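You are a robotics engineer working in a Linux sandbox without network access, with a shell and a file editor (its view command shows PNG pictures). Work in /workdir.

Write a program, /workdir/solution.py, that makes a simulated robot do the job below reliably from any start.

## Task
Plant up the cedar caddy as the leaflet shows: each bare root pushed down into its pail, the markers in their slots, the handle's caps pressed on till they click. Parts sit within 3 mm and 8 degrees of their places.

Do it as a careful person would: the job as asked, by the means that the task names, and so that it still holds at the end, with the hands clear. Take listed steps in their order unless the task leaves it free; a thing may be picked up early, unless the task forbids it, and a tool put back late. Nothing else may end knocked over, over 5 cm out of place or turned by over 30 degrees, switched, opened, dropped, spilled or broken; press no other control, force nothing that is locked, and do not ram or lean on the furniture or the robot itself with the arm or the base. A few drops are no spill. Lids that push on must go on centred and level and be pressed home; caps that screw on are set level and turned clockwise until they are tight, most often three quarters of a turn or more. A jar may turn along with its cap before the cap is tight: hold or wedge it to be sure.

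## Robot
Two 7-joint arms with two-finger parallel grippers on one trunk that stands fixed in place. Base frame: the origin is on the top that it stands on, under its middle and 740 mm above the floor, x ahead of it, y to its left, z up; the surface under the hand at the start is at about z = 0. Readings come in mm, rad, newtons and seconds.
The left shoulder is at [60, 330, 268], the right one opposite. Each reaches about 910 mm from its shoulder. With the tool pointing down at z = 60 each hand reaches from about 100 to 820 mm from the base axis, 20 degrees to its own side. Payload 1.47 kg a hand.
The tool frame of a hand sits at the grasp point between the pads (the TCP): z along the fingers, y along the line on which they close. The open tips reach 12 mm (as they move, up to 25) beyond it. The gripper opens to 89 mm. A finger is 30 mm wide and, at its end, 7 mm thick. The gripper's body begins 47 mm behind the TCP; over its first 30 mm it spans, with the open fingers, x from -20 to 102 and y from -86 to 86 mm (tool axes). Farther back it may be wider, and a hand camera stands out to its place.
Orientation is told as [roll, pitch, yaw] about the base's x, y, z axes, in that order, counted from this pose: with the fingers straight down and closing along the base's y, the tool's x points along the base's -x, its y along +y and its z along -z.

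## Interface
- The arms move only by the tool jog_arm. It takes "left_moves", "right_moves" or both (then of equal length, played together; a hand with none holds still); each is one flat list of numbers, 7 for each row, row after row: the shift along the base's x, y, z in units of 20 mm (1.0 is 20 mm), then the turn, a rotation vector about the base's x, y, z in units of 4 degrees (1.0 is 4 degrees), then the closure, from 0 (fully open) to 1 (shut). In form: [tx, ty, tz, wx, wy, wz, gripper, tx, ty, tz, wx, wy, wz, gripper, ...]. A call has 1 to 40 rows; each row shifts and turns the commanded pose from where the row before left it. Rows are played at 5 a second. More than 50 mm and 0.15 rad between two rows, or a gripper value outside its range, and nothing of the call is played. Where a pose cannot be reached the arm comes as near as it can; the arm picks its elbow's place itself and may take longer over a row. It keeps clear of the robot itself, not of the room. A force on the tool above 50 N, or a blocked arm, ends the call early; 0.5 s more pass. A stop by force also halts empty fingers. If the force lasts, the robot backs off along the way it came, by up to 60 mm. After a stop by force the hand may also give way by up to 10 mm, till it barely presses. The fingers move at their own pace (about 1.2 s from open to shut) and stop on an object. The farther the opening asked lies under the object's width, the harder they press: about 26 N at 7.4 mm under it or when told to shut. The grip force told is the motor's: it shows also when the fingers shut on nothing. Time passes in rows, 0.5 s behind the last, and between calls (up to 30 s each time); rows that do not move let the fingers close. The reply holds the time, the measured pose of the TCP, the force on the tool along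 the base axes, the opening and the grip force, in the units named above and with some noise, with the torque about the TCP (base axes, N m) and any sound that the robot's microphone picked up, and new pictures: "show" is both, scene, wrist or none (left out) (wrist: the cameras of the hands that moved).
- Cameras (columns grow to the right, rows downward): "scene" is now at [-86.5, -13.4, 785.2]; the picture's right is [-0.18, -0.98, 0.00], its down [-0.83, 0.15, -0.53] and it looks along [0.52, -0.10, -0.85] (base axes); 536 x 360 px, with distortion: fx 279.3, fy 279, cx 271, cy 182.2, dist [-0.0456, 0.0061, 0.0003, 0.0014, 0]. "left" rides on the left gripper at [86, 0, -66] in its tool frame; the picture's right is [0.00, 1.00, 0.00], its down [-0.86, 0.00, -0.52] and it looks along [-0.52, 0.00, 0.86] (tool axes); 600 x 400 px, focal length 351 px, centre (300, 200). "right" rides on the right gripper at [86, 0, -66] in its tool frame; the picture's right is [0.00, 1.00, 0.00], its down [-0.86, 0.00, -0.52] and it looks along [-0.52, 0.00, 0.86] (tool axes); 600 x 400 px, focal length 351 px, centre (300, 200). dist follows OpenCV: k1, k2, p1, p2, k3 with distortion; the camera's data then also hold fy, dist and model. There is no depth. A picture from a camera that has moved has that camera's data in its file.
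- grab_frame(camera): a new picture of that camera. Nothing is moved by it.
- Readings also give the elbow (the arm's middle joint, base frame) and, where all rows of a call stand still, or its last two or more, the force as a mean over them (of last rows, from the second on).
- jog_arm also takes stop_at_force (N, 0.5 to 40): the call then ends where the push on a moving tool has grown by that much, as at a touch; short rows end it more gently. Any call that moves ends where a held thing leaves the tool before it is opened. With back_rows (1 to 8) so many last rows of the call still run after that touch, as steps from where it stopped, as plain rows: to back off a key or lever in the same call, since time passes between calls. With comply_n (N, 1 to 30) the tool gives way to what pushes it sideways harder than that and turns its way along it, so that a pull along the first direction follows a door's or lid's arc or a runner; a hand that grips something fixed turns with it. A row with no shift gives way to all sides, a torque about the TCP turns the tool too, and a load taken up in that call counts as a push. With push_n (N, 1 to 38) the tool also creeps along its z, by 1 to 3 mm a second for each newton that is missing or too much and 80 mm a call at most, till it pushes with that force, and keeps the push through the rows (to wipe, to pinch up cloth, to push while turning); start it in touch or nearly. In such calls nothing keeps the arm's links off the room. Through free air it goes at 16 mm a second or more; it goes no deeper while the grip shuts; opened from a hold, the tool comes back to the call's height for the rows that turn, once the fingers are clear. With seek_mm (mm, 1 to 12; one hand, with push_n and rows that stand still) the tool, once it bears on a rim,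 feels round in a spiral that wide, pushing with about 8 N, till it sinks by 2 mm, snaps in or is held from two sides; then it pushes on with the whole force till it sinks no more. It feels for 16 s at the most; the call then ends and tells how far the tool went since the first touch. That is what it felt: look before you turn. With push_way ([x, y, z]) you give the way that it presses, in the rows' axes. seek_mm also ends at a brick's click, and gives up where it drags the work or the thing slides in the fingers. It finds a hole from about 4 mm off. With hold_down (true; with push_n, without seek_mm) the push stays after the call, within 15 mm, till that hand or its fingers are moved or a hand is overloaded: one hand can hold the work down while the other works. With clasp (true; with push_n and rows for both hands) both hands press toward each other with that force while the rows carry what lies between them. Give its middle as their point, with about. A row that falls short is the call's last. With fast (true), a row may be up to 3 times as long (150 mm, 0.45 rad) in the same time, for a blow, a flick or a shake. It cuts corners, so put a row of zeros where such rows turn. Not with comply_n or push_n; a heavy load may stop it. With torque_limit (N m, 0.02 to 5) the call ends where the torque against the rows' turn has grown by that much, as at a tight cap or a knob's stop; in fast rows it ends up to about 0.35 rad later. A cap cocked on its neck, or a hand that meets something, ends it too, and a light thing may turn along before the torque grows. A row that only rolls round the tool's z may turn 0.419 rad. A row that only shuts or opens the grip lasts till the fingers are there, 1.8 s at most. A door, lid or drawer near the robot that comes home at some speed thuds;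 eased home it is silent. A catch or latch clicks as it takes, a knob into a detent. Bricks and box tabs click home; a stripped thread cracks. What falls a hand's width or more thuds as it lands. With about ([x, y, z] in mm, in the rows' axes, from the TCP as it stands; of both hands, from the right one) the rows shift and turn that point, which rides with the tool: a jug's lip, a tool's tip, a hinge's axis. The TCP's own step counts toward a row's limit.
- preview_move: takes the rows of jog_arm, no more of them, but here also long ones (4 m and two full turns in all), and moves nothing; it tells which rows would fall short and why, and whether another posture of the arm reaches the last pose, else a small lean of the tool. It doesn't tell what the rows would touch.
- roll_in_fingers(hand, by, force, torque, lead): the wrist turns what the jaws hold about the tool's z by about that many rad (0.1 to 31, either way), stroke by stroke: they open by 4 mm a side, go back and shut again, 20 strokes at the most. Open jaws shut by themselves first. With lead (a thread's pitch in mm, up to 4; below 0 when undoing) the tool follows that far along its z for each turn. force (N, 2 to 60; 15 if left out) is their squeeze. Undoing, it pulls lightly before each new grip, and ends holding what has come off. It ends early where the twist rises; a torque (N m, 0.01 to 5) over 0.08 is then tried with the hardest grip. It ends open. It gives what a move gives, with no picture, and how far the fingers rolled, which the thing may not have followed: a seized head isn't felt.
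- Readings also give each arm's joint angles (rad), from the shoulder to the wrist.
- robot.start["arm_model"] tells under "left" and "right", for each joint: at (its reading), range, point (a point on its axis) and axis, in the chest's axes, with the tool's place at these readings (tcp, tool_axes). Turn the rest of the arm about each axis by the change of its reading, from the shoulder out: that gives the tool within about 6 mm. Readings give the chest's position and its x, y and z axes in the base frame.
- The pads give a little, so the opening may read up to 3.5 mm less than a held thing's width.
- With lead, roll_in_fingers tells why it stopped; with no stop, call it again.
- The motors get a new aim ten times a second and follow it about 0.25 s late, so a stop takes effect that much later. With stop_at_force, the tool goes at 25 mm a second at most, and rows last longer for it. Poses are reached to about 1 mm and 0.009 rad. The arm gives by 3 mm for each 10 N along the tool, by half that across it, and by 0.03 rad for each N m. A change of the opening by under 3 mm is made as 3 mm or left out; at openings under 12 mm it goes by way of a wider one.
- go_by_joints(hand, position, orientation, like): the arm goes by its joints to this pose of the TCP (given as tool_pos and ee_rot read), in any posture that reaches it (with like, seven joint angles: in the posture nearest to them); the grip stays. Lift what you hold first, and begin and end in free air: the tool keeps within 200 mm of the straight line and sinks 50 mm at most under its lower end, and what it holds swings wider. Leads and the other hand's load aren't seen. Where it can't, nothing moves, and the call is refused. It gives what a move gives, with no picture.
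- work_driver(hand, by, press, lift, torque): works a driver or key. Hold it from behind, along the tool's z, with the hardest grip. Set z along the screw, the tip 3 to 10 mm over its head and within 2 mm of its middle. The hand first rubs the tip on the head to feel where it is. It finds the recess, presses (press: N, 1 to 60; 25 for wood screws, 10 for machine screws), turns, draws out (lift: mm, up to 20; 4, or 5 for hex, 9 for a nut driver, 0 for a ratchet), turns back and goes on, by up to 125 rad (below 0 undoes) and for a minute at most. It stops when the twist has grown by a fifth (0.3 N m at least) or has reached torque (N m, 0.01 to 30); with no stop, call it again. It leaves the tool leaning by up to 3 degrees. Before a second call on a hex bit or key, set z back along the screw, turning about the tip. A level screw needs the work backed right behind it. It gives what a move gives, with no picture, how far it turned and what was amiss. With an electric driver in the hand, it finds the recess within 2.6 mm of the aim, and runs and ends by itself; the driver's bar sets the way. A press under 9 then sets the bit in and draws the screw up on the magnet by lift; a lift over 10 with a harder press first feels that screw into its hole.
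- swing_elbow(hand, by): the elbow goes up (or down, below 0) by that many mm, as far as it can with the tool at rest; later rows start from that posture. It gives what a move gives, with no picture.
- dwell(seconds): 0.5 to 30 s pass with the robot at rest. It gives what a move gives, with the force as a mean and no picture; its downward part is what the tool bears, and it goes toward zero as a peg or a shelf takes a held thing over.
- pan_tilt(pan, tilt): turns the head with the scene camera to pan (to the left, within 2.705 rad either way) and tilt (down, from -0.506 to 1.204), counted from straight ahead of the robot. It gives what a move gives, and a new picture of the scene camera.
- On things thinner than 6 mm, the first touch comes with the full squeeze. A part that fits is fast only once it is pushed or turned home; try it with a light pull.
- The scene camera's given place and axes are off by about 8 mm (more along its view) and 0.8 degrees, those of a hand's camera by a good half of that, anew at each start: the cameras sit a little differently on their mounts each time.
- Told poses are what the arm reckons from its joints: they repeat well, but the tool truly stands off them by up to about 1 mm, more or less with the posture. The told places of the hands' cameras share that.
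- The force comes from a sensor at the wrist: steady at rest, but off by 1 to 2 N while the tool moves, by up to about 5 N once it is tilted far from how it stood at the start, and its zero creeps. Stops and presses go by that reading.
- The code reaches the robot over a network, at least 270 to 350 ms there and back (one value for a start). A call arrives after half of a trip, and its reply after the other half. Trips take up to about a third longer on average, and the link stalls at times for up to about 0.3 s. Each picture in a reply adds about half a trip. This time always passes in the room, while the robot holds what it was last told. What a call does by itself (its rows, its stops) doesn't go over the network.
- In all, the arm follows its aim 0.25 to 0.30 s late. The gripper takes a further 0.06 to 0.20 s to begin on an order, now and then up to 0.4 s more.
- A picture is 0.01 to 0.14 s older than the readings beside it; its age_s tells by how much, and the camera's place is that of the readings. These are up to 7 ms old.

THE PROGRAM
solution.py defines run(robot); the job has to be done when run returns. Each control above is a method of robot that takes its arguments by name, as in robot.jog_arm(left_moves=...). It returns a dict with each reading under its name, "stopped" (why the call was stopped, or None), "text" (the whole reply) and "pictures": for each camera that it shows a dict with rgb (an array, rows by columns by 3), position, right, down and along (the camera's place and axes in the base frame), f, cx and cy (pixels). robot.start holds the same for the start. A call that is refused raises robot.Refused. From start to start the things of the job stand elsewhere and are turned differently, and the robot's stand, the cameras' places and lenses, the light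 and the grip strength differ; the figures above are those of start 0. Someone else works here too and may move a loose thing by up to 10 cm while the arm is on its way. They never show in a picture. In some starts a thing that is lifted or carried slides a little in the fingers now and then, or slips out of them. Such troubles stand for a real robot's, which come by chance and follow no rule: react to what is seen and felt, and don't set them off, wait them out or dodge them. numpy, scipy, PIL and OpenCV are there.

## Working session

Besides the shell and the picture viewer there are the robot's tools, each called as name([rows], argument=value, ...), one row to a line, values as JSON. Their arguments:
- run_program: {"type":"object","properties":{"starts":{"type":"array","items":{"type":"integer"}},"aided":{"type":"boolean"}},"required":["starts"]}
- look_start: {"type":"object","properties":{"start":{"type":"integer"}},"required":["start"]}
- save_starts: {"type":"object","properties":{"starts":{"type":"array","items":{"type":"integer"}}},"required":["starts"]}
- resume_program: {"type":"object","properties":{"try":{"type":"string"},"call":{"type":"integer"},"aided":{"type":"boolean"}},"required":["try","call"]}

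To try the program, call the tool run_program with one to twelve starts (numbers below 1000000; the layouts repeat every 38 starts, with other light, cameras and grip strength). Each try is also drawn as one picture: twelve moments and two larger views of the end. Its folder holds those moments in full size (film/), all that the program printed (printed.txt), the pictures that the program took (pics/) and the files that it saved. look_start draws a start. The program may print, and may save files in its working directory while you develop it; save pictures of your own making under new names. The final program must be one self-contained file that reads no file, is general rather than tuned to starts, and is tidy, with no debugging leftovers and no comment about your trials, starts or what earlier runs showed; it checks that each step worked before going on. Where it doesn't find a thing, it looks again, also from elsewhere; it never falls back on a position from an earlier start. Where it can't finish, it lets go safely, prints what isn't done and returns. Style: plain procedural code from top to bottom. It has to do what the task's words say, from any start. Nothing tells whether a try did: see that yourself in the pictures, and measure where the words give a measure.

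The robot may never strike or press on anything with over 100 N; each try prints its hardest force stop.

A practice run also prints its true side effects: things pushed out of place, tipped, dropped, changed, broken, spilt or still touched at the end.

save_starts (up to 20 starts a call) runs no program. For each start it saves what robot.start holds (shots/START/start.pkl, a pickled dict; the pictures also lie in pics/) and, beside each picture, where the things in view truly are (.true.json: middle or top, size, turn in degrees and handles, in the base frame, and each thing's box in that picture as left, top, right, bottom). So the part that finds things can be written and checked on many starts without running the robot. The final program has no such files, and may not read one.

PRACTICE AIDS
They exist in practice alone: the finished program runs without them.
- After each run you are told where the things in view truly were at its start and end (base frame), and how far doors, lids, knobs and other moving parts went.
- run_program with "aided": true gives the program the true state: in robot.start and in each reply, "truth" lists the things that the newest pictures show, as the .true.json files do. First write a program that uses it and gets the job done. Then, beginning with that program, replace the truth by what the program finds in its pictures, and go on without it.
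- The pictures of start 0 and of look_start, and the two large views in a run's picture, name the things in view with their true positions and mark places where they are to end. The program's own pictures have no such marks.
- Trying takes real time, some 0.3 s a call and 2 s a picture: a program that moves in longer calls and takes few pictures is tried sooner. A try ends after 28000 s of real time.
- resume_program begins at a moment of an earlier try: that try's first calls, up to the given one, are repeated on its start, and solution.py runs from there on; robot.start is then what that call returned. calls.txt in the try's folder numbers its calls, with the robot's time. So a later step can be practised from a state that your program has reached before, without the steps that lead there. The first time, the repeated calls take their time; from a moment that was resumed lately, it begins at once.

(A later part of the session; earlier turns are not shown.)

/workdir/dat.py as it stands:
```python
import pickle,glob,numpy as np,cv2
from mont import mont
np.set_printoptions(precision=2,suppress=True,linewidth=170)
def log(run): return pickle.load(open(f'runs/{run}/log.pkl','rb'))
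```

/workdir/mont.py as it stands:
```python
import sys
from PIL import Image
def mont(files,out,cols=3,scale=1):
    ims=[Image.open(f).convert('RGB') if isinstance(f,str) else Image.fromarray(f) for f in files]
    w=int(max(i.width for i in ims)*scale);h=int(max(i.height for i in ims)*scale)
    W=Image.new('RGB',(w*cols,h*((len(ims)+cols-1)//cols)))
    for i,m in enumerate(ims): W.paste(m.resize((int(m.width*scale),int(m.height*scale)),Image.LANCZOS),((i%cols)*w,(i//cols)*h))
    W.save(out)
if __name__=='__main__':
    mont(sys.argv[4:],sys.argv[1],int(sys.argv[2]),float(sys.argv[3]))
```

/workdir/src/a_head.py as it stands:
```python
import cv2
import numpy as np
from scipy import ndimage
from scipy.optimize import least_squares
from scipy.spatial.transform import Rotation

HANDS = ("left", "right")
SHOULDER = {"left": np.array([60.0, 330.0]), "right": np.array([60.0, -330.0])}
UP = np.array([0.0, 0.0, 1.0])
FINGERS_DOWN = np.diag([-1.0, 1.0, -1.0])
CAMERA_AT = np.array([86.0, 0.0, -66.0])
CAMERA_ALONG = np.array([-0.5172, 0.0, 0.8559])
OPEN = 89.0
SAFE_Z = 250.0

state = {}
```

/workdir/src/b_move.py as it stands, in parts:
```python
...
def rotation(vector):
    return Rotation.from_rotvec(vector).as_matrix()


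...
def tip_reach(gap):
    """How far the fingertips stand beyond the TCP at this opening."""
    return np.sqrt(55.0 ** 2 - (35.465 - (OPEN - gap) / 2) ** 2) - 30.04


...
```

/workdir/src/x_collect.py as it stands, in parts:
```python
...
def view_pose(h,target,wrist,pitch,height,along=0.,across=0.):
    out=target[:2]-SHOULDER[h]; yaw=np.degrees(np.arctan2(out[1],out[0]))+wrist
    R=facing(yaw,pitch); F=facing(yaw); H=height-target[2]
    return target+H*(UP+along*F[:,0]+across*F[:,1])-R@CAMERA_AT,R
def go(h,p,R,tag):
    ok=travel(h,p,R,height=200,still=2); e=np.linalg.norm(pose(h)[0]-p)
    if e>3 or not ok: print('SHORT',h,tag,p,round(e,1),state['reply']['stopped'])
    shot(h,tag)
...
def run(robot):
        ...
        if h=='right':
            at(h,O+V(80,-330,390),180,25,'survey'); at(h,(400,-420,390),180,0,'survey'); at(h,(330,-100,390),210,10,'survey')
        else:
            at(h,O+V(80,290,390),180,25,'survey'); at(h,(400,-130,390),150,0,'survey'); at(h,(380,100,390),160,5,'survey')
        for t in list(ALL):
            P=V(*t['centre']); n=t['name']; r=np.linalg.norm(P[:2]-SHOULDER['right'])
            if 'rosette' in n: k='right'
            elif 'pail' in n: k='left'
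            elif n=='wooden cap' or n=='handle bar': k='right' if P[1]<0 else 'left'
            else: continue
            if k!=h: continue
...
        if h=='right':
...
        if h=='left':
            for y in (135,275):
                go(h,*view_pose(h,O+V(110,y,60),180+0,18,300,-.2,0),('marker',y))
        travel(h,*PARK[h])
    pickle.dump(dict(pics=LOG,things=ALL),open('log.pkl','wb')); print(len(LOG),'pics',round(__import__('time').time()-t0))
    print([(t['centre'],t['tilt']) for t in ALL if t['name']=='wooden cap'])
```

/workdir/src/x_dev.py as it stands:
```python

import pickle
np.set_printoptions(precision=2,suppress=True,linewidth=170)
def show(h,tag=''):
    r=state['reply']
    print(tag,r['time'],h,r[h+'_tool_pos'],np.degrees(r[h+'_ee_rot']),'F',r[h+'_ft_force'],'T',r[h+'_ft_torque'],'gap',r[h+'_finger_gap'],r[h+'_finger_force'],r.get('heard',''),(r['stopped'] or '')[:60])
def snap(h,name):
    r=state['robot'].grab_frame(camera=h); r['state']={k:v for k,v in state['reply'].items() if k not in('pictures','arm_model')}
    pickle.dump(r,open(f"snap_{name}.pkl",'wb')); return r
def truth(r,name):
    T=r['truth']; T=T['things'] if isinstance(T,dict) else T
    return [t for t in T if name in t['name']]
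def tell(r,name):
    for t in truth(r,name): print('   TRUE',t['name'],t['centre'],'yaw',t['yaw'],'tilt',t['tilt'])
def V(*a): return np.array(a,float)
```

View /workdir/pics/m0.png

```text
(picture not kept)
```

```bash
cd /workdir; python - <<'E'
s=open('src/x_collect.py').read()
s=s.replace("k='right' if r>300 else 'left'","k='right' if P[1]<0 else 'left'")
s=s.replace("""            for al,ac in ((.05,.42),(.05,-.42),(.4,0)):
                go(h,*view_pose(h,P,180,18,305,al,ac),('close',n,t['centre']))""","""            a0=max(.05,(320-np.linalg.norm(P[:2]-SHOULDER[h]))/290)
            for al,ac in ((a0,.42),(a0,-.42),(a0+.35,0)):
                go(h,*view_pose(h,P,180,min(18,26-np.degrees(np.arctan(a0))),305,al,ac),('close',n,t['centre']))
        if h=='right':
            for y in (-150,150): go(h,*view_pose(h,O+V(10,y,159),230,10,300,.1,0),('peg',y))""")
open('src/x_collect.py','w').write(s)
E
cat src/a_head.py src/b_move.py src/x_dev.py src/x_collect.py > solution.py
```

```text
(no output)
```

run_program(starts=[3,7,10,22,24,25,26,29,35,37], aided=true)

```text
start 3: the program ran to its end; ended at 218 s after 111 calls; force stops 0; side effects: none; picture: runs/019_start3/film.png
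truly, at the start (base frame, mm): small green pail middle [302.0, 321.0, 31.0], turned -170.0 degrees; green marker middle [475.0, 185.0, 40.0], turned -90.0 degrees; small yellow pail middle [323.0, 119.0, 33.0], turned 17.0 degrees; yellow marker middle [475.0, 45.0, 40.0], turned -90.0 degrees; small white pail middle [429.0, 112.0, 33.0], turned -95.0 degrees; white marker middle [475.0, 255.0, 40.0], turned -90.0 degrees; small blue pail middle [543.0, 188.0, 30.0], turned -144.0 degrees; blue marker middle [475.0, 115.0, 40.0], turned -90.0 degrees; handle bar middle [174.0, -243.0, 7.0], turned -89.0 degrees; bare-root pale rosette middle [496.0, -132.0, 31.0], turned -89.0 degrees; bare-root blue rosette middle [331.0, -398.0, 38.0], turned -90.0 degrees; bare-root red rosette middle [433.0, -473.0, 17.0], turned -70.0 degrees; bare-root pink rosette middle [324.0, -501.0, 23.0], turned -154.0 degrees; wooden cap middle [244.0, 18.0, 19.0], turned -10.0 degrees; wooden cap middle [219.0, -189.0, 19.0], turned 54.0 degrees; cedar caddy middle [365.0, -90.0, 84.0], turned -90.0 degrees
truly, at the end (base frame, mm): small green pail middle [302.0, 321.0, 31.0], turned -170.0 degrees; green marker middle [475.0, 185.0, 40.0], turned -90.0 degrees; small yellow pail middle [323.0, 119.0, 33.0], turned 17.0 degrees; yellow marker middle [475.0, 45.0, 40.0], turned -90.0 degrees; small white pail middle [429.0, 112.0, 33.0], turned -95.0 degrees; white marker middle [475.0, 255.0, 40.0], turned -90.0 degrees; small blue pail middle [543.0, 188.0, 30.0], turned -144.0 degrees; blue marker middle [475.0, 115.0, 40.0], turned -90.0 degrees; handle bar middle [174.0, -243.0, 7.0], turned -89.0 degrees; bare-root pale rosette middle [496.0, -132.0, 31.0], turned -89.0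 degrees; bare-root blue rosette middle [331.0, -398.0, 38.0], turned -90.0 degrees; bare-root red rosette middle [433.0, -473.0, 17.0], turned -70.0 degrees; bare-root pink rosette middle [324.0, -501.0, 23.0], turned -154.0 degrees; wooden cap middle [244.0, 18.0, 19.0], turned -10.0 degrees; wooden cap middle [219.0, -189.0, 19.0], turned 54.0 degrees; yellow t-shirt middle [232.0, -798.0, 2.0], its own corners (two of the hem, then the upper outer ends) [[-27.0, -980.0, 2.0], [-27.0, -616.0, 3.0], [359.0, -523.0, 3.0], [359.0, -1072.0, 3.0]], the middle of its top edge [456.0, -798.0, 2.0], 100% lying open
54 pics 187
[([244.0, 18.0, 19.0], 0), ([219.0, -189.0, 19.0], 0)]

start 7: the program ran to its end; ended at 224 s after 111 calls; force stops 0; side effects: none; picture: runs/019_start7/film.png
truly, at the start (base frame, mm): small green pail middle [435.0, 277.0, 30.0], turned -92.0 degrees; green marker middle [475.0, 135.0, 40.0], turned -90.0 degrees; small yellow pail middle [300.0, 80.0, 33.0], turned -90.0 degrees; yellow marker middle [475.0, -5.0, 40.0], turned -90.0 degrees; small white pail middle [467.0, -105.0, 33.0], turned 176.0 degrees; white marker middle [475.0, 205.0, 40.0], turned -90.0 degrees; small blue pail middle [319.0, 188.0, 33.0], turned -73.0 degrees; blue marker middle [475.0, 65.0, 40.0], turned -90.0 degrees; handle bar middle [180.0, -389.0, 12.0], turned 96.0 degrees; bare-root pale rosette middle [477.0, -411.0, 31.0], turned -163.0 degrees; bare-root blue rosette middle [389.0, -546.0, 23.0], turned -78.0 degrees; bare-root red rosette middle [508.0, -475.0, 17.0], turned -13.0 degrees; bare-root pink rosette middle [331.0, -366.0, 38.0], turned -90.0 degrees; wooden cap middle [274.0, -106.0, 19.0], turned 46.0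 degrees; wooden cap middle [214.0, -128.0, 19.0], turned 4.0 degrees; cedar caddy middle [365.0, -140.0, 84.0], turned -90.0 degrees
truly, at the end (base frame, mm): small green pail middle [435.0, 277.0, 30.0], turned -92.0 degrees; green marker middle [475.0, 135.0, 40.0], turned -90.0 degrees; small yellow pail middle [300.0, 80.0, 33.0], turned -90.0 degrees; yellow marker middle [475.0, -5.0, 40.0], turned -90.0 degrees; small white pail middle [467.0, -105.0, 33.0], turned 176.0 degrees; white marker middle [475.0, 205.0, 40.0], turned -90.0 degrees; small blue pail middle [319.0, 188.0, 33.0], turned -73.0 degrees; blue marker middle [475.0, 65.0, 40.0], turned -90.0 degrees; handle bar middle [180.0, -389.0, 12.0], turned 96.0 degrees; bare-root pale rosette middle [477.0, -411.0, 31.0], turned -163.0 degrees; bare-root blue rosette middle [389.0, -546.0, 23.0], turned -78.0 degrees; bare-root red rosette middle [508.0, -475.0, 17.0], turned -13.0 degrees; bare-root pink rosette middle [331.0, -366.0, 38.0], turned -90.0 degrees; wooden cap middle [274.0, -106.0, 19.0], turned 46.0 degrees; wooden cap middle [214.0, -128.0, 19.0], turned 4.0 degrees; yellow t-shirt middle [232.0, -848.0, 2.0], its own corners (two of the hem, then the upper outer ends) [[-27.0, -1030.0, 2.0], [-27.0, -666.0, 3.0], [359.0, -573.0, 3.0], [359.0, -1122.0, 3.0]], the middle of its top edge [456.0, -848.0, 2.0], 100% lying open
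54 pics 197
[([274.0, -106.0, 19.0], 0), ([214.0, -128.0, 19.0], 0)]

start 10: the program ran to its end; ended at 223 s after 111 calls; force stops 0; side effects: none; picture: runs/019_start10/film.png
truly, at the start (base frame, mm): small green pail middle [385.0, 326.0, 30.0], turned 175.0 degrees; green marker middle [475.0, 185.0, 40.0], turned -90.0 degrees; small yellow pail middle [300.0, 130.0, 33.0], turned -90.0 degrees; yellow marker middle [475.0, 45.0, 40.0], turned -90.0 degrees; small white pail middle [390.0, 130.0, 33.0], turned -90.0 degrees; white marker middle [475.0, 255.0, 40.0], turned -90.0 degrees; small blue pail middle [332.0, 209.0, 33.0], turned 100.0 degrees; blue marker middle [475.0, 115.0, 40.0], turned -90.0 degrees; handle bar middle [250.0, -90.0, 25.0], turned -90.0 degrees; bare-root pale rosette middle [497.0, -362.0, 31.0], turned -7.0 degrees; bare-root blue rosette middle [326.0, -499.0, 23.0], turned 68.0 degrees; bare-root red rosette middle [418.0, -402.0, 39.0], turned -90.0 degrees; bare-root pink rosette middle [451.0, -475.0, 31.0], turned -122.0 degrees; wooden cap middle [179.0, -131.0, 11.0], turned 86.0 degrees; cedar caddy middle [365.0, -90.0, 84.0], turned -90.0 degrees; planting board middle [365.0, -90.0, 18.0], turned -90.0 degrees
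truly, at the end (base frame, mm): small green pail middle [385.0, 326.0, 30.0], turned 175.0 degrees; green marker middle [475.0, 185.0, 40.0], turned -90.0 degrees; small yellow pail middle [300.0, 130.0, 33.0], turned -90.0 degrees; yellow marker middle [475.0, 45.0, 40.0], turned -90.0 degrees; small white pail middle [390.0, 130.0, 33.0], turned -90.0 degrees; white marker middle [475.0, 255.0, 40.0], turned -90.0 degrees; small blue pail middle [332.0, 209.0, 33.0], turned 100.0 degrees; blue marker middle [475.0, 115.0, 40.0], turned -90.0 degrees; handle bar middle [250.0, -90.0, 25.0], turned -90.0 degrees; bare-root pale rosette middle [497.0, -362.0, 31.0], turned -7.0 degrees; bare-root blue rosette middle [326.0, -499.0, 23.0], turned 68.0 degrees; bare-root red rosette middle [418.0, -402.0, 39.0], turned -90.0 degrees; bare-root pink rosette middle [451.0, -475.0, 31.0], turned -122.0 degrees; wooden cap middle [179.0, -131.0, 11.0], turned 86.0 degrees; wooden cap middle [208.0, -450.0, 19.0], turned -42.0 degrees; yellow t-shirt middle [232.0, -798.0, 2.0], its own corners (two of the hem, then the upper outer ends) [[-27.0, -980.0, 2.0], [-27.0, -616.0, 3.0], [359.0, -523.0, 3.0], [359.0, -1072.0, 3.0]], the middle of its top edge [456.0, -798.0, 2.0], 100% lying open
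54 pics 193
[([179.0, -131.0, 11.0], 90), ([208.0, -450.0, 19.0], 0)]

start 22: the program ran to its end; ended at 225 s after 111 calls; force stops 0; side effects: none; picture: runs/019_start22/film.png
truly, at the start (base frame, mm): small green pail middle [341.0, 239.0, 33.0], turned 1.0 degrees; green marker middle [475.0, 185.0, 40.0], turned -90.0 degrees; small yellow pail middle [300.0, 130.0, 33.0], turned -90.0 degrees; yellow marker middle [475.0, 45.0, 40.0], turned -90.0 degrees; small white pail middle [486.0, -91.0, 33.0], turned -49.0 degrees; white marker middle [475.0, 255.0, 40.0], turned -90.0 degrees; small blue pail middle [406.0, 141.0, 33.0], turned 59.0 degrees; blue marker middle [475.0, 115.0, 40.0], turned -90.0 degrees; handle bar middle [169.0, 2.0, 11.0], turned -99.0 degrees; bare-root pale rosette middle [355.0, -479.0, 31.0], turned 2.0 degrees; bare-root blue rosette middle [480.0, -345.0, 31.0], turned -148.0 degrees; bare-root red rosette middle [452.0, -501.0, 12.0], turned -23.0 degrees; bare-root pink rosette middle [331.0, -316.0, 38.0], turned -90.0 degrees; wooden cap middle [202.0, -384.0, 19.0], turned 174.0 degrees; wooden cap middle [255.0, -437.0, 19.0], turned -64.0 degrees; cedar caddy middle [365.0, -90.0, 84.0], turned -90.0 degrees
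truly, at the end (base frame, mm): small green pail middle [341.0, 239.0, 33.0], turned 1.0 degrees; green marker middle [475.0, 185.0, 40.0], turned -90.0 degrees; small yellow pail middle [300.0, 130.0, 33.0], turned -90.0 degrees; yellow marker middle [475.0, 45.0, 40.0], turned -90.0 degrees; small white pail middle [486.0, -91.0, 33.0], turned -49.0 degrees; white marker middle [475.0, 255.0, 40.0], turned -90.0 degrees; small blue pail middle [406.0, 141.0, 33.0], turned 59.0 degrees; blue marker middle [475.0, 115.0, 40.0], turned -90.0 degrees; handle bar middle [169.0, 2.0, 11.0], turned -99.0 degrees; bare-root pale rosette middle [355.0, -479.0, 31.0], turned 2.0 degrees; bare-root blue rosette middle [480.0, -345.0, 31.0], turned -148.0 degrees; bare-root red rosette middle [452.0, -501.0, 12.0], turned -23.0 degrees; bare-root pink rosette middle [331.0, -316.0, 38.0], turned -90.0 degrees; wooden cap middle [202.0, -384.0, 19.0], turned 174.0 degrees; wooden cap middle [255.0, -437.0, 19.0], turned -64.0 degrees; yellow t-shirt middle [232.0, -798.0, 2.0], its own corners (two of the hem, then the upper outer ends) [[-27.0, -980.0, 2.0], [-27.0, -616.0, 3.0], [359.0, -523.0, 3.0], [359.0, -1072.0, 3.0]], the middle of its top edge [456.0, -798.0, 2.0], 100% lying open
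SHORT left ('close', 'handle bar', [169.0, 2.0, 11.0]) [ 37.09   7.37 215.65] 25.5 None
54 pics 198
[([202.0, -384.0, 19.0], 0), ([255.0, -437.0, 19.0], 0)]

start 24: the program ran to its end; ended at 221 s after 111 calls; force stops 0; side effects: none; picture: runs/019_start24/film.png
truly, at the start (base frame, mm): small green pail middle [319.0, 303.0, 33.0], turned -106.0 degrees; green marker middle [475.0, 185.0, 40.0], turned -90.0 degrees; small yellow pail middle [280.0, 131.0, 33.0], turned 152.0 degrees; yellow marker middle [475.0, 45.0, 40.0], turned -90.0 degrees; small white pail middle [408.0, 117.0, 33.0], turned -162.0 degrees; white marker middle [475.0, 255.0, 40.0], turned -90.0 degrees; small blue pail middle [374.0, 218.0, 33.0], turned -49.0 degrees; blue marker middle [475.0, 115.0, 40.0], turned -90.0 degrees; handle bar middle [203.0, -129.0, 18.0], turned 105.0 degrees; bare-root pale rosette middle [479.0, -315.0, 31.0], turned 145.0 degrees; bare-root blue rosette middle [331.0, -398.0, 38.0], turned -90.0 degrees; bare-root red rosette middle [461.0, -460.0, 17.0], turned -77.0 degrees; bare-root pink rosette middle [324.0, -489.0, 31.0], turned -30.0 degrees; wooden cap middle [245.0, -310.0, 19.0], turned -90.0 degrees; wooden cap middle [206.0, -349.0, 19.0], turned -26.0 degrees; cedar caddy middle [365.0, -90.0, 84.0], turned -90.0 degrees
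truly, at the end (base frame, mm): small green pail middle [319.0, 303.0, 33.0], turned -106.0 degrees; green marker middle [475.0, 185.0, 40.0], turned -90.0 degrees; small yellow pail middle [280.0, 131.0, 33.0], turned 152.0 degrees; yellow marker middle [475.0, 45.0, 40.0], turned -90.0 degrees; small white pail middle [408.0, 117.0, 33.0], turned -162.0 degrees; white marker middle [475.0, 255.0, 40.0], turned -90.0 degrees; small blue pail middle [374.0, 218.0, 33.0], turned -49.0 degrees; blue marker middle [475.0, 115.0, 40.0], turned -90.0 degrees; handle bar middle [203.0, -129.0, 18.0], turned 105.0 degrees; bare-root pale rosette middle [479.0, -315.0, 31.0], turned 145.0 degrees; bare-root blue rosette middle [331.0, -398.0, 38.0], turned -90.0 degrees; bare-root red rosette middle [461.0, -460.0, 17.0], turned -77.0 degrees; bare-root pink rosette middle [324.0, -489.0, 31.0], turned -30.0 degrees; wooden cap middle [245.0, -310.0, 19.0], turned -90.0 degrees; wooden cap middle [206.0, -349.0, 19.0], turned -26.0 degrees; yellow t-shirt middle [232.0, -798.0, 2.0], its own corners (two of the hem, then the upper outer ends) [[-27.0, -980.0, 2.0], [-27.0, -616.0, 3.0], [359.0, -523.0, 3.0], [359.0, -1072.0, 3.0]], the middle of its top edge [456.0, -798.0, 2.0], 100% lying open
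54 pics 197
[([245.0, -310.0, 19.0], 0), ([206.0, -349.0, 19.0], 0)]

start 25: the program ran to its end; ended at 229 s after 111 calls; force stops 0; side effects: none; picture: runs/019_start25/film.png
truly, at the start (base frame, mm): small green pail middle [388.0, 136.0, 33.0], turned 66.0 degrees; green marker middle [475.0, 85.0, 40.0], turned -90.0 degrees; small yellow pail middle [359.0, 21.0, 33.0], turned -134.0 degrees; yellow marker middle [475.0, -55.0, 40.0], turned -90.0 degrees; small white pail middle [481.0, -181.0, 33.0], turned 56.0 degrees; white marker middle [475.0, 155.0, 40.0], turned -90.0 degrees; small blue pail middle [300.0, 120.0, 33.0], turned -90.0 degrees; blue marker middle [475.0, 15.0, 40.0], turned -90.0 degrees; handle bar middle [250.0, -190.0, 25.0], turned -90.0 degrees; bare-root pale rosette middle [369.0, -574.0, 31.0], turned -116.0 degrees; bare-root red rosette middle [493.0, -529.0, 17.0], turned 92.0 degrees; bare-root pink rosette middle [554.0, -459.0, 11.0], turned -138.0 degrees; wooden cap middle [124.0, -230.0, 11.0], turned 150.0 degrees; caddy leaflet middle [636.0, -190.0, 134.0], turned -90.0 degrees; cedar caddy middle [365.0, -190.0, 84.0], turned -90.0 degrees; planting board middle [365.0, -190.0, 18.0], turned -90.0 degrees
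truly, at the end (base frame, mm): small green pail middle [388.0, 136.0, 33.0], turned 66.0 degrees; green marker middle [475.0, 85.0, 40.0], turned -90.0 degrees; small yellow pail middle [359.0, 21.0, 33.0], turned -134.0 degrees; yellow marker middle [475.0, -55.0, 40.0], turned -90.0 degrees; small white pail middle [481.0, -181.0, 33.0], turned 56.0 degrees; white marker middle [475.0, 155.0, 40.0], turned -90.0 degrees; small blue pail middle [300.0, 120.0, 33.0], turned -90.0 degrees; blue marker middle [475.0, 15.0, 40.0], turned -90.0 degrees; handle bar middle [250.0, -190.0, 25.0], turned -90.0 degrees; bare-root pale rosette middle [369.0, -574.0, 31.0], turned -116.0 degrees; bare-root blue rosette middle [295.0, -567.0, 31.0], turned 118.0 degrees; bare-root red rosette middle [493.0, -529.0, 17.0], turned 92.0 degrees; bare-root pink rosette middle [554.0, -459.0, 11.0], turned -138.0 degrees; wooden cap middle [124.0, -230.0, 11.0], turned 150.0 degrees; wooden cap middle [159.0, -436.0, 11.0], turned -45.0 degrees; yellow t-shirt middle [232.0, -898.0, 2.0], its own corners (two of the hem, then the upper outer ends) [[-28.0, -1080.0, 2.0], [-28.0, -716.0, 3.0], [359.0, -624.0, 3.0], [359.0, -1173.0, 3.0]], the middle of its top edge [456.0, -898.0, 2.0], 100% lying open
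54 pics 200
[([124.0, -230.0, 11.0], 0), ([159.0, -436.0, 11.0], 0)]

start 26: the program ran to its end; ended at 225 s after 111 calls; force stops 0; side effects: none; picture: runs/019_start26/film.png
truly, at the start (base frame, mm): small green pail middle [350.0, 297.0, 33.0], turned -118.0 degrees; green marker middle [425.0, 185.0, 40.0], turned -90.0 degrees; small yellow pail middle [250.0, 130.0, 33.0], turned -90.0 degrees; yellow marker middle [425.0, 45.0, 40.0], turned -90.0 degrees; small white pail middle [340.0, 130.0, 33.0], turned -90.0 degrees; white marker middle [425.0, 255.0, 40.0], turned -90.0 degrees; small blue pail middle [491.0, 290.0, 31.0], turned 35.0 degrees; blue marker middle [425.0, 115.0, 40.0], turned -90.0 degrees; handle bar middle [134.0, 11.0, 13.0], turned 98.0 degrees; bare-root pale rosette middle [443.0, -466.0, 31.0], turned 131.0 degrees; bare-root blue rosette middle [281.0, -398.0, 38.0], turned -90.0 degrees; bare-root red rosette middle [425.0, -360.0, 17.0], turned 138.0 degrees; bare-root pink rosette middle [294.0, -472.0, 31.0], turned 61.0 degrees; wooden cap middle [53.0, -141.0, 11.0], turned 54.0 degrees; wooden cap middle [229.0, -73.0, 19.0], turned 103.0 degrees; cedar caddy middle [315.0, -90.0, 84.0], turned -90.0 degrees
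truly, at the end (base frame, mm): small green pail middle [350.0, 297.0, 33.0], turned -118.0 degrees; green marker middle [425.0, 185.0, 40.0], turned -90.0 degrees; small yellow pail middle [250.0, 130.0, 33.0], turned -90.0 degrees; yellow marker middle [425.0, 45.0, 40.0], turned -90.0 degrees; small white pail middle [340.0, 130.0, 33.0], turned -90.0 degrees; white marker middle [425.0, 255.0, 40.0], turned -90.0 degrees; small blue pail middle [491.0, 290.0, 31.0], turned 35.0 degrees; blue marker middle [425.0, 115.0, 40.0], turned -90.0 degrees; handle bar middle [134.0, 11.0, 13.0], turned 98.0 degrees; bare-root pale rosette middle [443.0, -466.0, 31.0], turned 131.0 degrees; bare-root blue rosette middle [281.0, -398.0, 38.0], turned -90.0 degrees; bare-root red rosette middle [425.0, -360.0, 17.0], turned 138.0 degrees; bare-root pink rosette middle [294.0, -472.0, 31.0], turned 61.0 degrees; wooden cap middle [53.0, -141.0, 11.0], turned 54.0 degrees; wooden cap middle [229.0, -73.0, 19.0], turned 103.0 degrees; yellow t-shirt middle [182.0, -798.0, 2.0], its own corners (two of the hem, then the upper outer ends) [[-77.0, -980.0, 2.0], [-77.0, -616.0, 3.0], [309.0, -523.0, 3.0], [309.0, -1072.0, 3.0]], the middle of its top edge [406.0, -798.0, 2.0], 100% lying open
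SHORT right ('close', 'wooden cap', [53.0, -141.0, 11.0]) [-72.2  -96.92 236.46] 55.9 None
SHORT right ('close', 'wooden cap', [53.0, -141.0, 11.0]) [ 47.39  10.48 236.46] 74.1 None
SHORT left ('close', 'handle bar', [134.0, 11.0, 13.0]) [  3.96  28.87 215.65] 65.0 None
54 pics 205
[([53.0, -141.0, 11.0], 0), ([229.0, -73.0, 19.0], 0)]

start 29: the program ran to its end; ended at 225 s after 111 calls; force stops 0; side effects: none; picture: runs/019_start29/film.png
truly, at the start (base frame, mm): small green pail middle [380.0, 271.0, 33.0], turned 72.0 degrees; green marker middle [475.0, 185.0, 40.0], turned -90.0 degrees; small yellow pail middle [300.0, 130.0, 33.0], turned -90.0 degrees; yellow marker middle [475.0, 45.0, 40.0], turned -90.0 degrees; small white pail middle [390.0, 130.0, 33.0], turned -90.0 degrees; white marker middle [475.0, 255.0, 40.0], turned -90.0 degrees; small blue pail middle [540.0, 221.0, 31.0], turned 112.0 degrees; blue marker middle [475.0, 115.0, 40.0], turned -90.0 degrees; handle bar middle [147.0, -146.0, 19.0], turned -22.0 degrees; bare-root pale rosette middle [333.0, -315.0, 38.0], turned 118.0 degrees; bare-root blue rosette middle [495.0, -283.0, 31.0], turned 18.0 degrees; bare-root red rosette middle [404.0, -485.0, 14.0], turned 13.0 degrees; bare-root pink rosette middle [509.0, -400.0, 31.0], turned 135.0 degrees; wooden cap middle [201.0, -378.0, 19.0], turned 167.0 degrees; wooden cap middle [141.0, -367.0, 11.0], turned 172.0 degrees; cedar caddy middle [365.0, -90.0, 84.0], turned -90.0 degrees
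truly, at the end (base frame, mm): small green pail middle [380.0, 271.0, 33.0], turned 72.0 degrees; green marker middle [475.0, 185.0, 40.0], turned -90.0 degrees; small yellow pail middle [300.0, 130.0, 33.0], turned -90.0 degrees; yellow marker middle [475.0, 45.0, 40.0], turned -90.0 degrees; small white pail middle [390.0, 130.0, 33.0], turned -90.0 degrees; white marker middle [475.0, 255.0, 40.0], turned -90.0 degrees; small blue pail middle [540.0, 221.0, 31.0], turned 112.0 degrees; blue marker middle [475.0, 115.0, 40.0], turned -90.0 degrees; handle bar middle [147.0, -146.0, 19.0], turned -22.0 degrees; bare-root pale rosette middle [333.0, -315.0, 38.0], turned 118.0 degrees; bare-root blue rosette middle [495.0, -283.0, 31.0], turned 18.0 degrees; bare-root red rosette middle [404.0, -485.0, 14.0], turned 13.0 degrees; bare-root pink rosette middle [509.0, -400.0, 31.0], turned 135.0 degrees; wooden cap middle [201.0, -378.0, 19.0], turned 167.0 degrees; wooden cap middle [141.0, -367.0, 11.0], turned 172.0 degrees; yellow t-shirt middle [232.0, -798.0, 2.0], its own corners (two of the hem, then the upper outer ends) [[-27.0, -980.0, 2.0], [-27.0, -616.0, 3.0], [359.0, -523.0, 3.0], [359.0, -1072.0, 3.0]], the middle of its top edge [456.0, -798.0, 2.0], 100% lying open
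54 pics 196
[([201.0, -378.0, 19.0], 0), ([141.0, -367.0, 11.0], 0)]

start 35: the program ran to its end; ended at 219 s after 111 calls; force stops 0; side effects: none; picture: runs/019_start35/film.png
truly, at the start (base frame, mm): small green pail middle [529.0, 175.0, 33.0], turned 89.0 degrees; green marker middle [475.0, 185.0, 40.0], turned -90.0 degrees; small yellow pail middle [300.0, 130.0, 33.0], turned -90.0 degrees; yellow marker middle [475.0, 45.0, 40.0], turned -90.0 degrees; small white pail middle [405.0, 122.0, 33.0], turned 139.0 degrees; white marker middle [475.0, 255.0, 40.0], turned -90.0 degrees; small blue pail middle [340.0, 236.0, 33.0], turned 81.0 degrees; blue marker middle [475.0, 115.0, 40.0], turned -90.0 degrees; handle bar middle [151.0, -120.0, 7.0], turned 93.0 degrees; bare-root pale rosette middle [295.0, -491.0, 31.0], turned -17.0 degrees; bare-root blue rosette middle [404.0, -448.0, 17.0], turned 144.0 degrees; bare-root red rosette middle [509.0, -229.0, 17.0], turned -6.0 degrees; bare-root pink rosette middle [484.0, -387.0, 31.0], turned 169.0 degrees; wooden cap middle [217.0, -398.0, 19.0], turned 22.0 degrees; cedar caddy middle [365.0, -90.0, 84.0], turned -90.0 degrees; planting board middle [365.0, -90.0, 18.0], turned -90.0 degrees
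truly, at the end (base frame, mm): small green pail middle [529.0, 175.0, 33.0], turned 89.0 degrees; green marker middle [475.0, 185.0, 40.0], turned -90.0 degrees; small yellow pail middle [300.0, 130.0, 33.0], turned -90.0 degrees; yellow marker middle [475.0, 45.0, 40.0], turned -90.0 degrees; small white pail middle [405.0, 122.0, 33.0], turned 139.0 degrees; white marker middle [475.0, 255.0, 40.0], turned -90.0 degrees; small blue pail middle [340.0, 236.0, 33.0], turned 81.0 degrees; blue marker middle [475.0, 115.0, 40.0], turned -90.0 degrees; handle bar middle [151.0, -120.0, 7.0], turned 93.0 degrees; bare-root pale rosette middle [295.0, -491.0, 31.0], turned -17.0 degrees; bare-root blue rosette middle [404.0, -448.0, 17.0], turned 144.0 degrees; bare-root red rosette middle [509.0, -229.0, 17.0], turned -6.0 degrees; bare-root pink rosette middle [484.0, -387.0, 31.0], turned 169.0 degrees; wooden cap middle [217.0, -398.0, 19.0], turned 22.0 degrees; wooden cap middle [187.0, -441.0, 11.0], turned 78.0 degrees; yellow t-shirt middle [232.0, -798.0, 2.0], its own corners (two of the hem, then the upper outer ends) [[-27.0, -980.0, 2.0], [-27.0, -616.0, 3.0], [359.0, -523.0, 3.0], [359.0, -1072.0, 3.0]], the middle of its top edge [456.0, -798.0, 2.0], 100% lying open
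54 pics 192
[([217.0, -398.0, 19.0], 0), ([187.0, -441.0, 11.0], 0)]

start 37: the program ran to its end; ended at 214 s after 111 calls; force stops 0; side effects: none; picture: runs/019_start37/film.png
truly, at the start (base frame, mm): small green pail middle [387.0, 474.0, 33.0], turned -28.0 degrees; green marker middle [475.0, 385.0, 40.0], turned -90.0 degrees; small yellow pail middle [300.0, 330.0, 33.0], turned -90.0 degrees; yellow marker middle [475.0, 245.0, 40.0], turned -90.0 degrees; small white pail middle [390.0, 330.0, 33.0], turned -90.0 degrees; white marker middle [475.0, 455.0, 40.0], turned -90.0 degrees; small blue pail middle [295.0, 481.0, 33.0], turned -127.0 degrees; blue marker middle [475.0, 315.0, 40.0], turned -90.0 degrees; handle bar middle [261.0, 1.0, 24.0], turned 89.0 degrees; bare-root pale rosette middle [385.0, -280.0, 31.0], turned 70.0 degrees; bare-root blue rosette middle [482.0, -259.0, 31.0], turned 64.0 degrees; bare-root red rosette middle [501.0, -134.0, 17.0], turned 33.0 degrees; bare-root pink rosette middle [303.0, -285.0, 31.0], turned -72.0 degrees; wooden cap middle [67.0, 84.0, 11.0], turned 114.0 degrees; wooden cap middle [158.0, 5.0, 11.0], turned -97.0 degrees; cedar caddy middle [365.0, 110.0, 84.0], turned -90.0 degrees
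truly, at the end (base frame, mm): small green pail middle [387.0, 474.0, 33.0], turned -28.0 degrees; green marker middle [475.0, 385.0, 40.0], turned -90.0 degrees; small yellow pail middle [300.0, 330.0, 33.0], turned -90.0 degrees; yellow marker middle [475.0, 245.0, 40.0], turned -90.0 degrees; small white pail middle [390.0, 330.0, 33.0], turned -90.0 degrees; white marker middle [475.0, 455.0, 40.0], turned -90.0 degrees; small blue pail middle [295.0, 481.0, 33.0], turned -127.0 degrees; blue marker middle [475.0, 315.0, 40.0], turned -90.0 degrees; handle bar middle [261.0, 1.0, 24.0], turned 89.0 degrees; bare-root pale rosette middle [385.0, -280.0, 31.0], turned 70.0 degrees; bare-root blue rosette middle [482.0, -259.0, 31.0], turned 64.0 degrees; bare-root red rosette middle [501.0, -134.0, 17.0], turned 33.0 degrees; bare-root pink rosette middle [303.0, -285.0, 31.0], turned -72.0 degrees; wooden cap middle [67.0, 84.0, 11.0], turned 114.0 degrees; wooden cap middle [158.0, 5.0, 11.0], turned -97.0 degrees; yellow t-shirt middle [232.0, -598.0, 2.0], its own corners (two of the hem, then the upper outer ends) [[-28.0, -780.0, 2.0], [-28.0, -416.0, 3.0], [359.0, -324.0, 3.0], [359.0, -873.0, 3.0]], the middle of its top edge [456.0, -598.0, 2.0], 100% lying open
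SHORT left ('close', 'wooden cap', [67.0, 84.0, 11.0]) [-56.31  76.39 222.93] 142.2 None
SHORT left ('close', 'wooden cap', [158.0, 5.0, 11.0]) [ 26.3   14.06 215.65] 46.2 None
54 pics 186
[([67.0, 84.0, 11.0], 0), ([158.0, 5.0, 11.0], 0)]
```

```bash
cd /workdir; cat >> src/a_head.py <<'E'
E
python - <<'E'
s=open('/workdir/src/a_head.py').read()
s=s.replace("state = {}","""# The caddy's frame: x away from the robot, y to the left, origin on the table under its middle.
PLACES_Y = (102.0, 34.0, -34.0, -102.0)
PAIL_X, SLOT_X, DECK_Z, MAT_Z = 10.0, -40.0, 42.0, 8.0
STAND_HOLES = [(x, y, 36.0) for x in (-35.0, 55.0) for y in (-225.0, -310.0)]

state = {}""")
open('/workdir/src/a_head.py','w').write(s)
E
cat > src/c_see.py <<'E'


# ---------------------------------------------------------------- pictures

def prepare(hand, taken, gap):
    """A picture with its camera's data, and a mask of what the fingers leave free."""
    axes = Rotation.from_matrix(np.array([taken["right"], taken["down"], taken["along"]]).T).as_matrix()
    rgb = taken["rgb"].astype(np.float32)
    free = np.ones(rgb.shape[:2], np.uint8)
    middle = np.array([taken["cx"], taken["cy"]]) - 0.5
    in_tool = np.array([[0, 1, 0], [-CAMERA_ALONG[2], 0, CAMERA_ALONG[0]], CAMERA_ALONG])
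    for side in (-1, 1):
        corners = np.array([[x, side * (gap / 2 + y), z] for x in (-18, 18)
                            for y, z in ((-3, tip_reach(gap) + 3), (12, tip_reach(gap) + 3), (-3, -35), (30, -35))])
        seen = (corners - CAMERA_AT) @ in_tool.T
        cv2.fillConvexPoly(free, cv2.convexHull((seen[:, :2] / seen[:, 2:] * taken["f"] + middle).astype(np.int32)), 0)
    return {"hand": hand, "rgb": rgb, "free": free, "at": np.array(taken["position"], float), "axes": axes,
            "f": taken["f"], "middle": middle}


def camera(pic, fix=None):
    """Place, axes and focal length of the picture's camera, with its mounting error taken out."""
    fix = state["fix"][pic["hand"]] if fix is None else fix
    return pic["at"] + pic["axes"] @ fix[:3], pic["axes"] @ rotation(np.radians(fix[3:6])), pic["f"] * (1 + fix[6] / 100)


def project(pic, points, fix=None):
    at, axes, f = camera(pic, fix)
    seen = (np.asarray(points, float) - at) @ axes
    return seen[..., :2] / np.maximum(seen[..., 2:], 1.0) * f + pic["middle"]


def rays(pic, pixels):
    at, axes, f = camera(pic)
    flat = (np.asarray(pixels, float) - pic["middle"]) / f
    way = np.concatenate([flat, np.ones(flat.shape[:-1] + (1,))], -1) @ axes.T
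    return at, way / np.linalg.norm(way, axis=-1, keepdims=True)


def at_height(pic, pixels, z):
    at, way = rays(pic, pixels)
    return at + way * (z - at[2]) / np.minimum(way[..., 2:], -0.01)


def sample(image, pixels, border=cv2.BORDER_REPLICATE):
    flat = np.asarray(pixels, np.float32).reshape(-1, pixels.shape[-2], 2)
    values = cv2.remap(image, flat, None, cv2.INTER_LINEAR, borderMode=border)
    return values.reshape(pixels.shape[:-1] + image.shape[2:])


def visible(pic, points):
    return sample(pic["free"], project(pic, np.atleast_2d(points)), cv2.BORDER_CONSTANT) > 0


def plane_grid(centre, half, step, axes=np.eye(3)):
    """Points of a square patch round the centre; rows run along the first axis, columns along the second."""
    ticks = np.arange(-round(half / step), round(half / step) + 1) * step
    return centre + ticks[:, None, None] * axes[:, 0] + ticks[None, :, None] * axes[:, 1]


def triangulate(pics, pixels):
    """The point nearest to the rays through these pixels, and by how far they miss it."""
    lines = [rays(pic, pixel) for pic, pixel in zip(pics, pixels)]
    across = [np.eye(3) - np.outer(way, way) for _, way in lines]
    point = np.linalg.lstsq(sum(across), sum(a @ at for a, (at, _) in zip(across, lines)), rcond=None)[0]
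    return point, max(np.linalg.norm(a @ (point - at)) for a, (at, _) in zip(across, lines))


def outflow(patch, step, blur=0.4, softness=0.08):
    """Summed over a shape, this tells how much of its outline is an edge that is darker inside."""
    smooth = ndimage.gaussian_filter(patch, blur / step)
    slope = np.array(np.gradient(smooth, step)) / (ndimage.gaussian_filter(patch, 5 * blur / step) + 8)
    slope /= np.hypot(np.hypot(*slope), softness)
    return ((np.gradient(slope[0], step, axis=0) + np.gradient(slope[1], step, axis=1)) * step ** 2).astype(np.float32)


def stencil(shape, step):
    """A disc (radius,) or an oblong (half length, half width), weighted by the length of its outline."""
    x, y, _ = np.abs(plane_grid(np.zeros(3), max(shape) + step, step)).transpose(2, 0, 1)
    if len(shape) == 1:
        inside, outline = shape[0] - np.hypot(x, y), 2 * np.pi * shape[0]
    else:
        inside, outline = np.minimum(shape[0] - x, shape[1] - y), 4 * sum(shape)
    return (np.clip(inside / step + 0.5, 0, 1) / outline).astype(np.float32)


def locate(pic, centre, shape, reach, axes=np.eye(3), darker=1):
    """Finds a flat shape near where it is expected; gives its place in its own plane and how clear it is."""
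    step = 0.25 if max(shape) + reach < 20 else 0.5
    grid = plane_grid(centre, max(shape) + reach + 2, step, axes)
    patch = sample(pic["rgb"], project(pic, grid)) @ np.float32([0.5, 0.35, 0.15])
    flow = darker * outflow(patch, step, softness=0.2) * visible(pic, grid)
    score = cv2.filter2D(flow, -1, stencil(shape, step), borderType=cv2.BORDER_CONSTANT)
    score[np.linalg.norm(grid - centre, axis=2) > reach] = -1
    best = np.unravel_index(score.argmax(), score.shape)
    weight = np.maximum(score - 0.9 * score[best], 0) * (np.linalg.norm(grid - grid[best], axis=2) < 1.5) + 1e-12
    place = np.tensordot(weight, grid, 2) / weight.sum()
    around = plane_grid(place, max(shape) + 1, max(shape) + 1, axes)
    return place, float(score[best]) * visible(pic, around).all()


# ---------------------------------------------------------------- the caddy

def caddy_axes(frame=None):
    return rotation((state["caddy"] if frame is None else frame)[2] * UP)


def on_caddy(points, frame=None):
    frame = state["caddy"] if frame is None else frame
    return np.asarray(points, float) @ caddy_axes(frame).T + [frame[0], frame[1], 0.0]


def search_caddy(pic):
    """The row of four round holes with its slots: gives x, y and turn of the caddy, or None."""
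    step, best = 1.5, (0.3, None)
    centre = at_height(pic, pic["middle"], DECK_Z)
    grid = plane_grid(centre, 420, step)
    flow = outflow(sample(pic["rgb"], project(pic, grid))[..., 0], step, 1.2, 0.04) * visible(pic, grid)
    holes = cv2.filter2D(flow, -1, stencil((24.5,), step))
    slots = ndimage.maximum_filter(cv2.filter2D(flow, -1, stencil((2.0, 6.0), step)), 3)
    for turn in np.radians(np.arange(-30, 30.1, 1.5)):
        total = 0
        for score, x in ((holes, PAIL_X), (slots, SLOT_X)):
            spots = np.round(on_caddy([[x, y, 0] for y in PLACES_Y], (0, 0, turn)) / step).astype(int)
            total = total + np.sort([np.roll(score, -spot[:2], (0, 1)) for spot in spots], 0)[:3].mean(0) / 2
        if total.max() > best[0]:
            best = total.max(), np.array([*grid[np.unravel_index(total.argmax(), total.shape)][:2], turn])
    state["clear"] = best[0]
    return best[1]


def landmarks(pics, reach, holes=True):
    """The slots and open holes that the pictures show, as (picture, place on the caddy, pixel)."""
    marks = [((SLOT_X, y, DECK_Z), (2.0, 6.0)) for y in PLACES_Y] + [(hole, (5.0,)) for hole in STAND_HOLES]
    marks += [((PAIL_X, y, DECK_Z), (24.5,)) for y in PLACES_Y if holes]
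    found = []
    for pic in pics:
        for place, shape in marks:
            if visible(pic, on_caddy(place)).all():
                point, score = locate(pic, on_caddy(place), shape, reach, caddy_axes())
                if score > (0.3 if shape[0] > 20 else 0.42):
                    found.append((pic, np.array(place), project(pic, point), score))
    return found


def calibrate(hand, pics):
    """Fits the caddy's place and the camera's mounting error to views from several sides."""
    spread = np.array([4, 4, 4, 0.5, 0.5, 0.5, 0.5])
    for reach in (10, 4, 3):
        found = landmarks(pics, reach)
        if len(found) < 20:
            return False

        def misses(x):
            return np.concatenate([project(pic, on_caddy(place, x[:3]), x[3:]) - pixel for pic, place, pixel, _ in found]
                                  + [0.3 * x[3:] / spread])

        fit = least_squares(misses, np.r_[state["caddy"], state["fix"][hand]], loss="soft_l1", f_scale=0.4)
        state["caddy"], state["fix"][hand] = fit.x[:3], fit.x[3:]
    state["dbg"] = found, fit.fun[:-7].reshape(-1, 2)
    return np.median(np.abs(fit.fun)) < 0.7
E
cat > dev.py <<'E'
import glob,pickle,time,os,sys
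from mont import mont
SRC=''.join(open(f).read() for f in sorted(glob.glob('/workdir/src/[a-w]_*.py')))
exec(compile(SRC,'lib','exec'))
np.set_printoptions(precision=2,suppress=True,linewidth=170)
def V(*a): return np.array(a,float)
RUNS=sorted(os.path.basename(os.path.dirname(f)) for f in glob.glob('/workdir/runs/01[89]_*/log.pkl'))
def load(run,cal=True):
    L=pickle.load(open(f'/workdir/runs/{run}/log.pkl','rb')); P=[]
    for p in L['pics']:
        q=prepare(p['hand'],p,p['gap']); q['tag']=p['tag']; q['tool']=p['tool']; P.append(q)
    state['fix']={h:np.zeros(7) for h in HANDS}
    if cal: state.update(pickle.load(open(f'/workdir/runs/{run}/cal.pkl','rb')))
    return P,L['things']
def u8(a): return np.clip(a,0,255).astype('u1')
E
cat > t_cal.py <<'E'
from dev import *
R={}
for run in RUNS:
    P,T=load(run,False); t0=time.time()
    O=V(*[t for t in T if t['name']=='cedar caddy'][0]['centre'][:2],0)
    state['caddy']=search_caddy(P[0]); s=f"{run[4:]:8} coarse {state['caddy']-O} {state['clear']:.2f}"
    for h in ('right','left'):
        ok=calibrate(h,[p for p in P if p['tag']=='calib' and p['hand']==h]); f,e=state['dbg']
        s+=f" | {ok} {len(f)} {(state['caddy']-O)*[1,1,57.3]} rms {np.sqrt((e**2).mean()):.2f} f{state['fix'][h][6]:.2f}"
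        for (pic,pl,px,sc),r in zip(f,e):
            k='slot' if pl[0]==-40 else 'hole' if pl[0]==10 else 'stand'
            R.setdefault(k,[]).append([*(at_height(pic,px,pl[2])-on_caddy(pl))[:2],sc])
    pickle.dump({k:state[k] for k in ('fix','caddy')},open(f'runs/{run}/cal.pkl','wb'))
    print(s,f'{time.time()-t0:.1f}s')
for k,v in R.items(): v=np.array(v); print(k,len(v),v.mean(0),v.std(0),np.percentile(v[:,2],[2,10]))
E
python t_cal.py
```

```text
start2   coarse [-3.88 -1.89  0.  ] 0.85 | True 39 [-1.41  0.02  0.05] rms 0.16 f0.09 | True 44 [-1.38 -0.06  0.14] rms 0.18 f-0.02 3.3s
start32  coarse [-0.67  3.13  0.  ] 0.68 | True 42 [ 0.6  -0.69 -0.51] rms 0.16 f0.27 | True 44 [ 0.31 -0.11  0.08] rms 0.21 f0.38 3.3s
start8   coarse [ 3.12 -2.91  0.  ] 0.70 | True 42 [ 0.98  0.61 -0.06] rms 0.31 f0.09 | True 42 [0.4 0.6 0.3] rms 0.17 f-0.05 3.3s
start10  coarse [-3.06  4.19  0.  ] 0.88 | True 39 [-0.02  1.   -0.3 ] rms 0.23 f0.03 | True 43 [0.22 0.67 0.1 ] rms 0.23 f0.13 3.1s
start22  coarse [-0.65  1.88  0.  ] 0.89 | True 38 [ 0.05 -0.82  0.19] rms 0.26 f0.04 | True 41 [ 0.57 -0.26  0.05] rms 0.21 f-0.19 3.1s
start24  coarse [1.45 3.63 0.  ] 0.88 | True 39 [-0.01 -0.03  0.04] rms 0.14 f0.07 | True 43 [ 0.34 -0.14 -0.28] rms 0.15 f0.23 3.3s
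start25  coarse [1.99 1.85 0.  ] 0.64 | True 43 [-0.65  0.15 -0.11] rms 0.23 f0.62 | True 43 [ 0.05 -0.03 -0.53] rms 0.20 f0.17 3.2s
start26  coarse [0.06 0.15 0.  ] 0.87 | True 39 [-0.1   1.1   0.32] rms 0.14 f0.05 | True 43 [ 0.33  0.14 -0.1 ] rms 0.13 f0.47 3.2s
start29  coarse [7.69 5.74 0.  ] 0.86 | True 40 [1.04 2.98 1.02] rms 0.30 f0.03 | True 43 [0.06 0.22 0.23] rms 0.26 f-0.25 3.4s
start3   coarse [-1.89  2.17  0.  ] 0.86 | True 38 [-0.96 -1.07 -0.63] rms 0.15 f0.05 | True 45 [-0.62 -0.52 -0.08] rms 0.27 f0.48 3.5s
start35  coarse [4.05 1.71 0.  ] 0.86 | True 39 [-0.39  0.43  0.18] rms 0.22 f-0.08 | True 44 [ 0.18  0.24 -0.44] rms 0.19 f0.33 3.2s
start37  coarse [ 0.62 -5.44  0.  ] 0.86 | True 41 [ 0.55  0.08 -0.17] rms 0.19 f-0.29 | True 46 [ 0.01  0.34 -0.02] rms 0.15 f0.57 3.5s
start7   coarse [ 2.88 -4.65  0.03] 0.86 | True 42 [-0.99  0.65 -0.3 ] rms 0.21 f-0.05 | True 41 [-0.31  0.52 -0.2 ] rms 0.39 f0.02 3.3s
slot 518 [-0.01  0.02  0.89] [0.13 0.14 0.03] [0.8  0.85]
hole 484 [ 0.   -0.01  0.78] [0.18 0.22 0.04] [0.68 0.73]
stand 81 [ 0.03 -0.09  0.86] [0.34 0.42 0.11] [0.46 0.75]
```

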